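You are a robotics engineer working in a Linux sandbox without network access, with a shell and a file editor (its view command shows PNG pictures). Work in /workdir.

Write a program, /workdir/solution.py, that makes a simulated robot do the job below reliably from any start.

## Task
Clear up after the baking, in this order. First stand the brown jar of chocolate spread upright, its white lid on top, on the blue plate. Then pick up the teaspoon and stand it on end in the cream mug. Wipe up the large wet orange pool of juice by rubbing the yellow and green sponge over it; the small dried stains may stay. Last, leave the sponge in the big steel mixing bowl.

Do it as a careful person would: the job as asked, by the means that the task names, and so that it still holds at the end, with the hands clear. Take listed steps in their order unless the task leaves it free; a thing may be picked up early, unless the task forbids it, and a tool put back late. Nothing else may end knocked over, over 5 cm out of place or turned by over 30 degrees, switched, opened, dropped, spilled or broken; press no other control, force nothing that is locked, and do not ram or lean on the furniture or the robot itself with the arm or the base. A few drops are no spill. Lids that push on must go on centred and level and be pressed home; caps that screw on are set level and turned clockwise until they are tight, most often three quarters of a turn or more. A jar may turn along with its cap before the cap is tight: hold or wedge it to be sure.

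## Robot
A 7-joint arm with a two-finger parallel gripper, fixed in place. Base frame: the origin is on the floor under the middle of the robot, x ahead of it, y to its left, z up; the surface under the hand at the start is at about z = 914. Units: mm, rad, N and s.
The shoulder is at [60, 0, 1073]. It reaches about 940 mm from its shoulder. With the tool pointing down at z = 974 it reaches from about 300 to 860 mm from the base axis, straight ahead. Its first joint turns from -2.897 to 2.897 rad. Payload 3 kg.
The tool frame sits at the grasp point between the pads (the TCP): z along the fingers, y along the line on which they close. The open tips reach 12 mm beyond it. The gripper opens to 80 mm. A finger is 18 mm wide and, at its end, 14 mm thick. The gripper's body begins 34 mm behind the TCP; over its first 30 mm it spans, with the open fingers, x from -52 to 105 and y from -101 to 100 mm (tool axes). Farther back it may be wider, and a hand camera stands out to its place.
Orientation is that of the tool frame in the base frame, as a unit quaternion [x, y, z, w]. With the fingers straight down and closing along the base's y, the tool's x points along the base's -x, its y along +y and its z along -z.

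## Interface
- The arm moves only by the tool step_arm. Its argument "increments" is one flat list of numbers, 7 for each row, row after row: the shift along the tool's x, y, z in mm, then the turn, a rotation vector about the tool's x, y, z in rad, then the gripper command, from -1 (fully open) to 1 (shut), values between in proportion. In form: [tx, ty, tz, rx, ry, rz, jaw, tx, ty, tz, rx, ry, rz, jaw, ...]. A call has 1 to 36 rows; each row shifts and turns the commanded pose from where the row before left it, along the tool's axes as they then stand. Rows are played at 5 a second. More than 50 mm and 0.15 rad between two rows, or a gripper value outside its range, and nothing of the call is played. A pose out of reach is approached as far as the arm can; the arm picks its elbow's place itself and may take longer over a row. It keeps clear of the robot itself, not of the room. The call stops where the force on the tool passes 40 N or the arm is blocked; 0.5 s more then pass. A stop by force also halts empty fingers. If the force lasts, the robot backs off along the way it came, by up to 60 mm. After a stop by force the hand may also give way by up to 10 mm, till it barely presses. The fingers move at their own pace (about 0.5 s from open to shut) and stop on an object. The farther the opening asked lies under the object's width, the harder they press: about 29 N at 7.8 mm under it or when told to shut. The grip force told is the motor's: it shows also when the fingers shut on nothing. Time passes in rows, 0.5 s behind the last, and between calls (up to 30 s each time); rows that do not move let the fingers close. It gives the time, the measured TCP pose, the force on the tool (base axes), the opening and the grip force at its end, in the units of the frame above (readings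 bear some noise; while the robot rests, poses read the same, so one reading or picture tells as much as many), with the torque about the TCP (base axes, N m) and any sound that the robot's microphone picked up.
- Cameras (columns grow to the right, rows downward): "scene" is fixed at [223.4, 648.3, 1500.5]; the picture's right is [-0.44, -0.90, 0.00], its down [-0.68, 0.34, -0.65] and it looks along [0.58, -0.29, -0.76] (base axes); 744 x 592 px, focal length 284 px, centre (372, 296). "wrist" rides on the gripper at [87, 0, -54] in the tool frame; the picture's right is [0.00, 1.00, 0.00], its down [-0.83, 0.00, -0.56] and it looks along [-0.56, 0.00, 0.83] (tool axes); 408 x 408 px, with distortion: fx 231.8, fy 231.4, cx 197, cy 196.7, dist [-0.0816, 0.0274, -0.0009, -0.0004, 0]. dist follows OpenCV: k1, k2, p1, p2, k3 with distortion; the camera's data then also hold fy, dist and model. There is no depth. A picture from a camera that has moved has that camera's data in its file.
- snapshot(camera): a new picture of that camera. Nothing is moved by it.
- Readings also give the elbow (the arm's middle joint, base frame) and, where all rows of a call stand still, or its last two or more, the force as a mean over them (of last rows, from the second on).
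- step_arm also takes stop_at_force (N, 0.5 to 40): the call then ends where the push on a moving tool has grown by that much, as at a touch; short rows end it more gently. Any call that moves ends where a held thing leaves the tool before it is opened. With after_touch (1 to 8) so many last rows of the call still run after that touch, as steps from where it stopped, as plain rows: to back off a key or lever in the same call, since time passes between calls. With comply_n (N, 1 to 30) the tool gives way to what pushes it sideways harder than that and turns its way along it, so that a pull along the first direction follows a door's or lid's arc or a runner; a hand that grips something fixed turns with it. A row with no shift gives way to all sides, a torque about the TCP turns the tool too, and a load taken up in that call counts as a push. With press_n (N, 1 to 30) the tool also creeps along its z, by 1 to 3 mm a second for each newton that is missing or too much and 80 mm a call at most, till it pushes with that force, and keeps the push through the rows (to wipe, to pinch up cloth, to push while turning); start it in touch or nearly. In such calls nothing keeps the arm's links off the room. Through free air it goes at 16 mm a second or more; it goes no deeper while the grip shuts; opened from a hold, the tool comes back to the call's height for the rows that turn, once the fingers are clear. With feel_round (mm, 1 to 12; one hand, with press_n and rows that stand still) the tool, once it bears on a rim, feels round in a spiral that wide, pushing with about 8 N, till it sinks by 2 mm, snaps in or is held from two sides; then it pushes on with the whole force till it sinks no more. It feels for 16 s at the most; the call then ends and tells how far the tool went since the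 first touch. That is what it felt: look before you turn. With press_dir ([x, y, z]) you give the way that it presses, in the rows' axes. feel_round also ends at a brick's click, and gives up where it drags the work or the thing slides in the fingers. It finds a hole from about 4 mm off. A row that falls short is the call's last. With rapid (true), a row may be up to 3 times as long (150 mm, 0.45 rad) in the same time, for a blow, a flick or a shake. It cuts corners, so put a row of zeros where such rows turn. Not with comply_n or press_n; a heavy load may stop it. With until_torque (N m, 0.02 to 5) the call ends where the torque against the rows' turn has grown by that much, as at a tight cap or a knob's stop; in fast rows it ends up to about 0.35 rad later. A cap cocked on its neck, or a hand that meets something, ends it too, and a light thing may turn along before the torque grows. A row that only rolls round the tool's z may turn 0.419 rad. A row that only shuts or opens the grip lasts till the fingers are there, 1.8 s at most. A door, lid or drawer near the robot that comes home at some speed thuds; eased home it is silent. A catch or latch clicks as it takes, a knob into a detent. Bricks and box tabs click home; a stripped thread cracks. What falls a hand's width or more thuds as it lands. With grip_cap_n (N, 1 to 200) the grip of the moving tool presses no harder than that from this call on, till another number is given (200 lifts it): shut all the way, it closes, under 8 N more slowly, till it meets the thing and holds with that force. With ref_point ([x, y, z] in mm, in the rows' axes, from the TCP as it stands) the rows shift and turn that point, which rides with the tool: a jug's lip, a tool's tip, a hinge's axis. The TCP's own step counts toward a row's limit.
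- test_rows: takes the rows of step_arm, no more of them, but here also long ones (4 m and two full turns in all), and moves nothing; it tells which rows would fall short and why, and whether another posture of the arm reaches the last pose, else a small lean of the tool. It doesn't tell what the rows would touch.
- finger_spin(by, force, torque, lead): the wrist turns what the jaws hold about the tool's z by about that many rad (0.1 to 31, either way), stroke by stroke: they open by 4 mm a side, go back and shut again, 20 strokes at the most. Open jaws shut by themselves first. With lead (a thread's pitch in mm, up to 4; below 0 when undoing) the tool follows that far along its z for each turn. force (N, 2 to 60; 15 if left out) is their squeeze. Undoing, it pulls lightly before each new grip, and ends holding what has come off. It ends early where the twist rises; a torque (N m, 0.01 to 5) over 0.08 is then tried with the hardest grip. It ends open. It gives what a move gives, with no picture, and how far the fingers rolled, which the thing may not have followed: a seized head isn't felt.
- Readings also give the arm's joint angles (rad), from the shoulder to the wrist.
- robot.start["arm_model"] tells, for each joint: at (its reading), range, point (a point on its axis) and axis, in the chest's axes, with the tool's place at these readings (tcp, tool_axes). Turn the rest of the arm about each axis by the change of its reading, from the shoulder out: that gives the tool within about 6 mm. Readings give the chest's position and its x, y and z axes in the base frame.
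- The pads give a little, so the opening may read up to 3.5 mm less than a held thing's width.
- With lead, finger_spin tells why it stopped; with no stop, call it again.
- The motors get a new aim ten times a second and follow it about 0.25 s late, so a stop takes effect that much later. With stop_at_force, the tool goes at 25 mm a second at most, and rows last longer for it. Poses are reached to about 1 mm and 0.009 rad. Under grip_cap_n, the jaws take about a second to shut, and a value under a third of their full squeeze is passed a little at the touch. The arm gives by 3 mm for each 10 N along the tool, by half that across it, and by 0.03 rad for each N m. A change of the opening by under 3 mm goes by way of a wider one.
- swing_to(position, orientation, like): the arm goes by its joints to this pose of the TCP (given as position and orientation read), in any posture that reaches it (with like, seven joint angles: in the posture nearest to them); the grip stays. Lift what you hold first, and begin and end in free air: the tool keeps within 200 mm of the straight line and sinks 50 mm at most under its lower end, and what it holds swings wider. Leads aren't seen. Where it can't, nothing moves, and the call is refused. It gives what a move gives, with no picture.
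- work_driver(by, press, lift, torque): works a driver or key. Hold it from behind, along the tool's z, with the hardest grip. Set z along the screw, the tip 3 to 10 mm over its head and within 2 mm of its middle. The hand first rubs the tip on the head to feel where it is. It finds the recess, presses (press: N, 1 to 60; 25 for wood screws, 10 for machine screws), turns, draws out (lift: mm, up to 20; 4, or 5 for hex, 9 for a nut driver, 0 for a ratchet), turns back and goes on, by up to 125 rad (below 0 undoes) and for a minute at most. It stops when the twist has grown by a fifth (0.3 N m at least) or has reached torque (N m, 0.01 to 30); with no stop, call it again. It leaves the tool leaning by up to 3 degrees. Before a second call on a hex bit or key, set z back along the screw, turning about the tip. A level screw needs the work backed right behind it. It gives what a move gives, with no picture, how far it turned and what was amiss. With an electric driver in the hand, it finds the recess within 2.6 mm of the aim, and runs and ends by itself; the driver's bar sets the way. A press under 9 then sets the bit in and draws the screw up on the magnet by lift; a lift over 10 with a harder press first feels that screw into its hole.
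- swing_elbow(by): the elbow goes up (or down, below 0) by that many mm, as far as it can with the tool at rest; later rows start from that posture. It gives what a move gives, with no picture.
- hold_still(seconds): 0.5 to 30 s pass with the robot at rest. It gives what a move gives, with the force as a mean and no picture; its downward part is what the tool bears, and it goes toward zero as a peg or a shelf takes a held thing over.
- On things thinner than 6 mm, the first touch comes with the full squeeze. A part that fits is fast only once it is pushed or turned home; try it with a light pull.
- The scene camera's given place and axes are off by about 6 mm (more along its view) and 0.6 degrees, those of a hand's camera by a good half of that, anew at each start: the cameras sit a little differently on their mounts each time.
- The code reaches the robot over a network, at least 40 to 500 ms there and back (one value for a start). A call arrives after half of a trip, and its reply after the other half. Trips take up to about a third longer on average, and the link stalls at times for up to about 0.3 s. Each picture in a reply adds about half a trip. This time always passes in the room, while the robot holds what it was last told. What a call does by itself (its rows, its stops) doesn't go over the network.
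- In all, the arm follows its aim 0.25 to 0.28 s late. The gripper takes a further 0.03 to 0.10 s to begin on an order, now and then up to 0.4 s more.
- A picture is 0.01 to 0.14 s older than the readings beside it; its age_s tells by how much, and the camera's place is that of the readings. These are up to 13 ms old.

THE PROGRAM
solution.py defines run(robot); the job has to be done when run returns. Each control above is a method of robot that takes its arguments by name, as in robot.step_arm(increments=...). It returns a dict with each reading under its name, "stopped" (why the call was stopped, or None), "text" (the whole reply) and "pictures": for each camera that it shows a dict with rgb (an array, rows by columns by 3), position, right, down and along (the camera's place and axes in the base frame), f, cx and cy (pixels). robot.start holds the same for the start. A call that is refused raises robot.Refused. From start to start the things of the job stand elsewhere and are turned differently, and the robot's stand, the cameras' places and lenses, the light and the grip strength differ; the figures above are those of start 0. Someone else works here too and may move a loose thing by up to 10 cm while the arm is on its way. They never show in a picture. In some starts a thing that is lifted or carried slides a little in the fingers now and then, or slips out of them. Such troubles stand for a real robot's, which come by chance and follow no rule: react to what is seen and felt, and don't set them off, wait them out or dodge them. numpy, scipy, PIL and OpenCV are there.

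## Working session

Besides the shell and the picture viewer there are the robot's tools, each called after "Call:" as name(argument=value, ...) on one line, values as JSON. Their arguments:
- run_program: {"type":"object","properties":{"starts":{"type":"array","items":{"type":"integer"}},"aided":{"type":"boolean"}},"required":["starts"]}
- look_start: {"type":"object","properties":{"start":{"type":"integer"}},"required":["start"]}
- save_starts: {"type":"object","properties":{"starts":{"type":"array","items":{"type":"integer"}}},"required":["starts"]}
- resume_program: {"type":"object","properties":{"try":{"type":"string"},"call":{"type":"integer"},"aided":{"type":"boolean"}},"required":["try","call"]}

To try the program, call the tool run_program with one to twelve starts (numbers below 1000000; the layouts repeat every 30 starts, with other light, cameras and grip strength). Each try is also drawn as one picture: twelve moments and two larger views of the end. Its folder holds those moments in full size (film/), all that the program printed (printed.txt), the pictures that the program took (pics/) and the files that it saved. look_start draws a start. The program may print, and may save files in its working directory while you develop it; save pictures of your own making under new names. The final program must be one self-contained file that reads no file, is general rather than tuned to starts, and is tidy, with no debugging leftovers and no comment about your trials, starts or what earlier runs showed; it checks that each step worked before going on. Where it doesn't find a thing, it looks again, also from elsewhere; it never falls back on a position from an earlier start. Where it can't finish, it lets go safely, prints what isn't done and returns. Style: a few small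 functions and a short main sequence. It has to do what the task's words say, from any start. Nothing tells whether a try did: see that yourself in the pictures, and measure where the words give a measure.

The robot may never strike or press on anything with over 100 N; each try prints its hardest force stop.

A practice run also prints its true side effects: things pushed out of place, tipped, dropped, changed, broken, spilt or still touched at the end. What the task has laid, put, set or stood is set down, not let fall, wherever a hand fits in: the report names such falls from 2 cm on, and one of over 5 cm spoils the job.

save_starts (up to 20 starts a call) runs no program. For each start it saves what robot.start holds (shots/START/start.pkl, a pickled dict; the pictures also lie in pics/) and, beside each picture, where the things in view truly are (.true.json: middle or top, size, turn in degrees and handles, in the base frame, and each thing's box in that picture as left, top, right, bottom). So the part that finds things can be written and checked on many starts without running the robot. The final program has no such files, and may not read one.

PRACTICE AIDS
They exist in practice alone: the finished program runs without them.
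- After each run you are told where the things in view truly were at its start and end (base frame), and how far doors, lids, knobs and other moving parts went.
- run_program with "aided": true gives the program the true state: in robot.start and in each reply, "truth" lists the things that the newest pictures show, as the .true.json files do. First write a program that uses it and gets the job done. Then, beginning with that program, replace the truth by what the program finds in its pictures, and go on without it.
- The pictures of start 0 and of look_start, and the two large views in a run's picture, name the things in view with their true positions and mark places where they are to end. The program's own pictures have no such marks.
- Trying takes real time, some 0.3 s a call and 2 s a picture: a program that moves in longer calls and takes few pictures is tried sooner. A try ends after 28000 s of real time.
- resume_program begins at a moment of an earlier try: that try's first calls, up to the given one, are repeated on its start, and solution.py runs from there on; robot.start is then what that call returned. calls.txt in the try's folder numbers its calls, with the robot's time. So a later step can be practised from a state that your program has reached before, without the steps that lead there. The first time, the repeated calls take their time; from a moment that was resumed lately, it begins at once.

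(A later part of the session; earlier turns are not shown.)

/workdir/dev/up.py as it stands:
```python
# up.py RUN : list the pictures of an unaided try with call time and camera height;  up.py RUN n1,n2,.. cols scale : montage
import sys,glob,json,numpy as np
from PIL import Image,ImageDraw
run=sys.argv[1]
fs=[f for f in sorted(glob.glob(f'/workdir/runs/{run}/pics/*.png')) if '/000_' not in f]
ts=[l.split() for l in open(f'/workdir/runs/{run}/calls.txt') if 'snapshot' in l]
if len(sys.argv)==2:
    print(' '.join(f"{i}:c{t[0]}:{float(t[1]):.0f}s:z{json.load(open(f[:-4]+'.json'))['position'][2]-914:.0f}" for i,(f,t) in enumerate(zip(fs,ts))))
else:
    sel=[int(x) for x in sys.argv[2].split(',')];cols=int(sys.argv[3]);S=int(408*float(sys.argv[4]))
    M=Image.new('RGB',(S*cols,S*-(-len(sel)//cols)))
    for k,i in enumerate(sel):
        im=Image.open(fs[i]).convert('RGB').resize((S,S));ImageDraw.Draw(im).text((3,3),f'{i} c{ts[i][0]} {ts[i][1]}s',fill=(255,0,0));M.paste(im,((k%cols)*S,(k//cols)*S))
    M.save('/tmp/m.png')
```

View /tmp/m2.png

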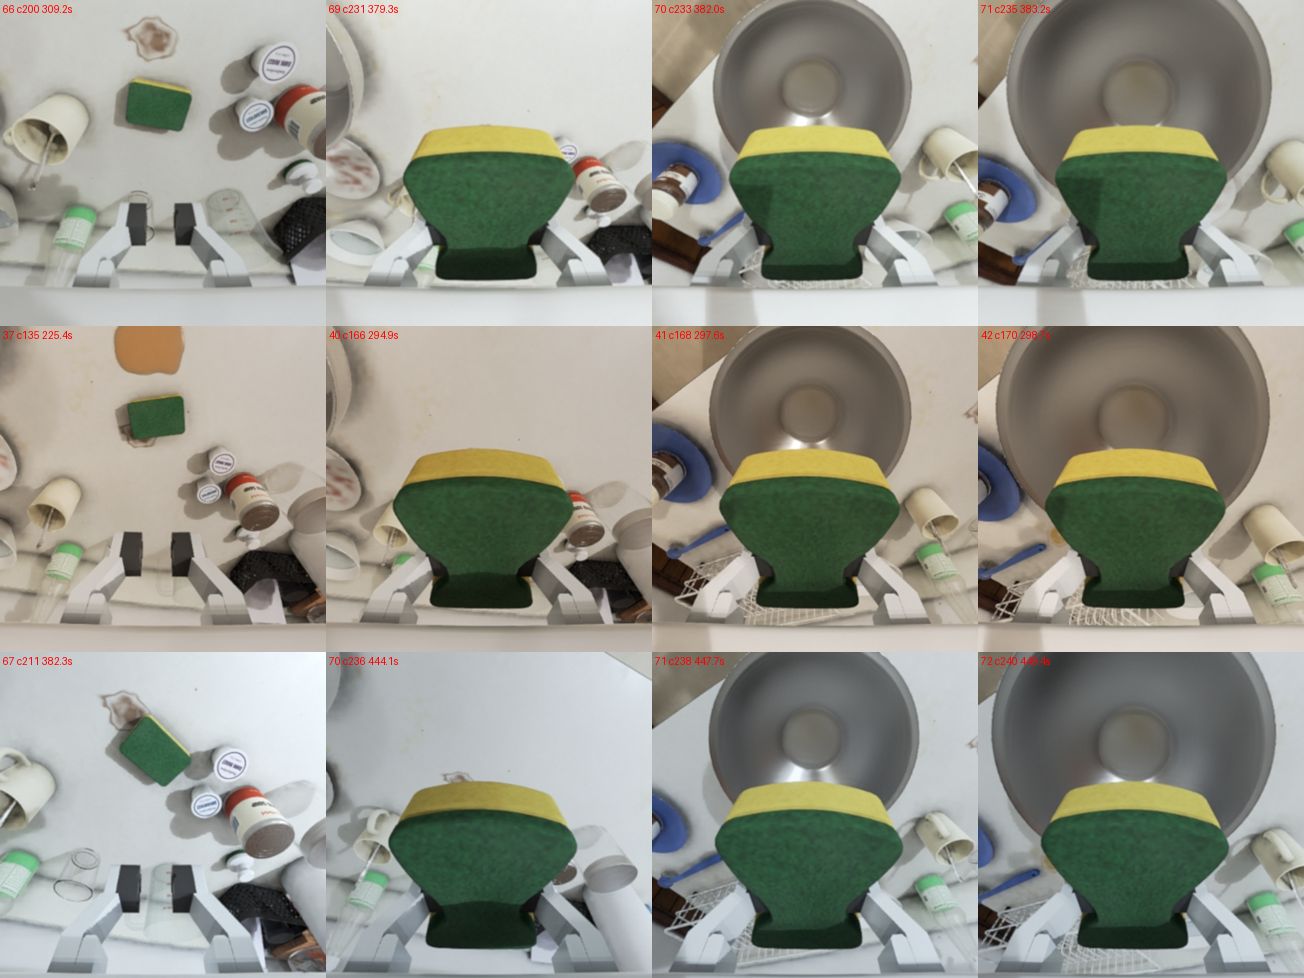

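```bash
cd /workdir; cmp solution.py runs/046_start426/solution.py && echo same_as_run; grep -n -i -E "open\(|truth|pickle|\.save|imwrite|imread|start [0-9]|trial|debug|earlier run|TODO" solution.py | head; python3 -m pyflakes solution.py 2>&1 | head; sed -n 1,60p solution.py; echo ...; tail -75 solution.py
```

```text
same_as_run
python3.13: No module named pyflakes
"""Clear up after the baking: jar onto the plate, spoon into the mug, wipe the juice, sponge into the bowl.

Lengths are in mm and angles in rad, in the base frame. A pose of the hand is (x, y, z, yaw, lean):
yaw is the heading of the hand's camera side, and lean swings the fingers from straight down to that side.
"""
from collections import namedtuple
from contextlib import suppress
from itertools import product

import cv2
import numpy as np
from scipy import ndimage
from scipy.optimize import differential_evolution, least_squares
from scipy.spatial import cKDTree
from scipy.spatial.transform import Rotation

COUNTER = 914.0
SHOULDER = np.array([60.0, 0.0, 1073.0])
UP = np.array([0.0, 0.0, 1.0])
TRAVEL_Z, SWING_Z = COUNTER + 240, COUNTER + 285
CUPBOARD_Z, CUPBOARD_RANGE = COUNTER + 415, 680.0    # wall cupboards hang over the back of the counter

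LID_RADIUS, LID_HEIGHT, JAR_HEIGHT, JAR_GRIP = 35.8, 19.0, 113.0, 11.0    # it is gripped so far below its top
PLATE_RADIUS, PLATE_RIM, PLATE_FLOOR = 99.0, COUNTER + 19, COUNTER + 6
BOWL_RADIUS, BOWL_RIM, BOWL_FLOOR = 129.0, COUNTER + 124, COUNTER + 4
MUG_RADIUS, MUG_HANDLE, MUG_RIM, MUG_FLOOR = 39.0, 69.0, COUNTER + 95, COUNTER + 7
SPOON_LENGTH, SPOON_Z, SPOON_OPENING = 140.0, COUNTER + 7, 36.0
SPONGE_HEIGHT = 32.0
ENOUGH_ROOM = 12.0


class Trouble(Exception):
    """A step did not go as planned."""


class Lost(Trouble):
    """A search of the whole work place did not show a thing."""


# ---------------------------------------------------------------- moving

def heading(angle):
    return np.array([np.cos(angle), np.sin(angle), 0.0])


def bearing(point):
    return np.arctan2(point[1] - SHOULDER[1], point[0] - SHOULDER[0])


def apart(a, b):
    return np.hypot(a[0] - b[0], a[1] - b[1])


def alike(a, b):
    return apart(a, b) < 6 and np.abs(a - b)[3:].max() < 0.1


def axes(pose):
    return Rotation.from_euler("ZYX", [pose[3], -pose[4], np.pi]).as_matrix()

...
    """Pick the sponge up; from a tight place the fingertips first draw it out by its back."""
    arm = kitchen.arm
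    if arm.holds():
        return
    for _ in range(3):
        sponge, points = kitchen.find(SPONGE)[0], kitchen.obstacles(None)
        grips = sponge_grips(sponge, points)
        if grips and grips[0].room >= ENOUGH_ROOM:
            break
        kitchen.places["sponge"] = sponge + sponge_shift(sponge, kitchen.places["pool"], points)
        kitchen.drag(np.linspace(sponge, kitchen.places["sponge"], 4), SPONGE.z + 10, 16, points)
    grip = kitchen.reach_for(SPONGE, sponge, grips)
    arm.feel(grip.way[-1], 5)
    arm.grip(0, grip_cap_n=11)
    kitchen.lift()
    if not arm.holds():
        raise Trouble("the fingers did not get the sponge")


def wipe_pool(kitchen):
    arm = kitchen.arm
    if kitchen.pool is None:
        place, view = kitchen.find(POOL)
        spots = wet_spots(view, place)
        if len(spots) < 500:
            raise Trouble("the pool's outline did not show clearly")
        kitchen.pool = spots
    hold_sponge(kitchen)
    for crosswise in (False, True):
        kitchen.rub(wiping_lanes(kitchen.pool, crosswise), COUNTER + 20, kitchen.obstacles(None))
    centre = kitchen.pool.mean(axis=0)
    arm.travel(overlook(centre + 50 * heading(bearing(centre))))
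    grid = patch(centre, 100, COUNTER, 2.0)
    around = cKDTree(kitchen.pool).query(grid)[0] < 15
    if 4 * np.sum(around & (from_above([kitchen.look(1.35 * SPONGE_BOX)], orange, grid)[0] > 0.5)) > 60:
        raise Trouble("some juice is left")


def leave_sponge_in_bowl(kitchen):
    arm = kitchen.arm
    hold_sponge(kitchen)
    bowl = kitchen.find(BOWL)[0]
    arm.move(pose_at(bowl, BOWL_RIM + 110))
    if match([kitchen.look()], BOWL, bowl, 12, [0.0], 2.0)[1] < 0.8 * BOWL.least:
        raise Trouble("the bowl is not where it was")
    arm.move(pose_at(bowl, BOWL_RIM + 20))
    if not arm.feel(pose_at(bowl, BOWL_FLOOR + 12), 4, 4) or arm.pose[2] > BOWL_FLOOR + 45:
        arm.move(pose_at(bowl, BOWL_RIM + 60))
        raise Trouble("the sponge did not touch down on the bowl's floor")
    arm.grip(80)
    arm.move(pose_at(bowl, BOWL_RIM + 20), overlook(bowl), step=25)
    if kitchen.see(SPONGE._replace(z=BOWL_FLOOR + SPONGE_HEIGHT, least=0.35), [kitchen.look()], bowl, 60) is None:
        raise Trouble("the sponge is not seen in the bowl")


def persist(kitchen, step, tries=15, searches=3):
    """Try the step till it works; after each failed try the hand lets go and gets clear."""
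    while tries and searches:
        try:
            step(kitchen)
            return True
        except (Trouble, kitchen.robot.Refused) as trouble:
            print(f"{step.__name__}: {trouble}")
            tries, searches = tries - 1, searches - isinstance(trouble, Lost)
        with suppress(Trouble, kitchen.robot.Refused):
            kitchen.let_go()
    return False


def run(robot):
    kitchen = Kitchen(robot)
    steps = [stand_jar_on_plate, stand_spoon_in_mug, wipe_pool, leave_sponge_in_bowl]
    while steps and persist(kitchen, steps[0]):
        steps.pop(0)
    print("Not done: " + ", ".join(step.__name__.replace("_", " ") for step in steps) if steps else "All done.")
```

```bash
cd /workdir; grep -n "stopped" solution.py; grep -n "^def \|^class " solution.py | wc -l; python3 dev/up.py 046_start426 | fold -w 220
```

```text
130:        """Take in the reply to a move; False if the arm was stopped or fell short."""
134:        if state["stopped"] or np.linalg.norm(miss) > 4 or np.linalg.norm(turn) > 0.03:
139:        return not state["stopped"] and "short by" not in state["text"]
150:        """Play the poses; False if the arm was stopped or fell short."""
160:            raise Trouble(f"the arm stopped on its way ({self.state['stopped'] or 'out of reach'})")
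168:            raise Trouble(f"the arm stopped in a swing ({state['stopped']})")
175:            if self.state["stopped"] or self.pose[2] < TRAVEL_Z - 40:
88
0:c1:0s:z745 1:c3:3s:z332 2:c5:5s:z745 3:c7:8s:z371 4:c9:9s:z359 5:c11:11s:z400 6:c13:12s:z360 7:c15:14s:z371 8:c17:16s:z354 9:c19:17s:z341 10:c21:20s:z291 11:c23:23s:z251 12:c25:25s:z247 13:c32:37s:z253 14:c34:38s:z220 
15:c38:44s:z332 16:c39:44s:z745 17:c43:59s:z295 18:c45:62s:z370 19:c47:64s:z361 20:c49:66s:z400 21:c51:68s:z360 22:c53:70s:z370 23:c55:75s:z297 24:c57:78s:z278 25:c59:81s:z284 26:c61:84s:z297 27:c63:87s:z353 28:c66:94s:z
151 29:c70:100s:z66 30:c91:141s:z354 31:c96:154s:z217 32:c100:160s:z132 33:c106:170s:z294 34:c108:172s:z371 35:c110:175s:z360 36:c112:176s:z400 37:c114:178s:z360 38:c116:180s:z368 39:c118:184s:z296 40:c120:187s:z295 41:c
122:189s:z296 42:c124:190s:z294 43:c126:192s:z293 44:c128:195s:z370 45:c130:197s:z360 46:c132:198s:z400 47:c134:200s:z361 48:c136:202s:z370 49:c138:206s:z407 50:c140:208s:z396 51:c142:209s:z435 52:c144:211s:z396 53:c146:
213s:z405 54:c148:216s:z365 55:c153:228s:z217 56:c157:233s:z133 57:c168:251s:z278 58:c170:253s:z225 59:c172:254s:z196 60:c174:258s:z139 61:c180:270s:z278 62:c182:273s:z284 63:c184:276s:z298 64:c186:279s:z367 65:c188:281s
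:z294 66:c200:309s:z299 67:c205:318s:z187 68:c209:324s:z101 69:c231:379s:z354 70:c233:382s:z355 71:c235:383s:z289 72:c240:396s:z353
```

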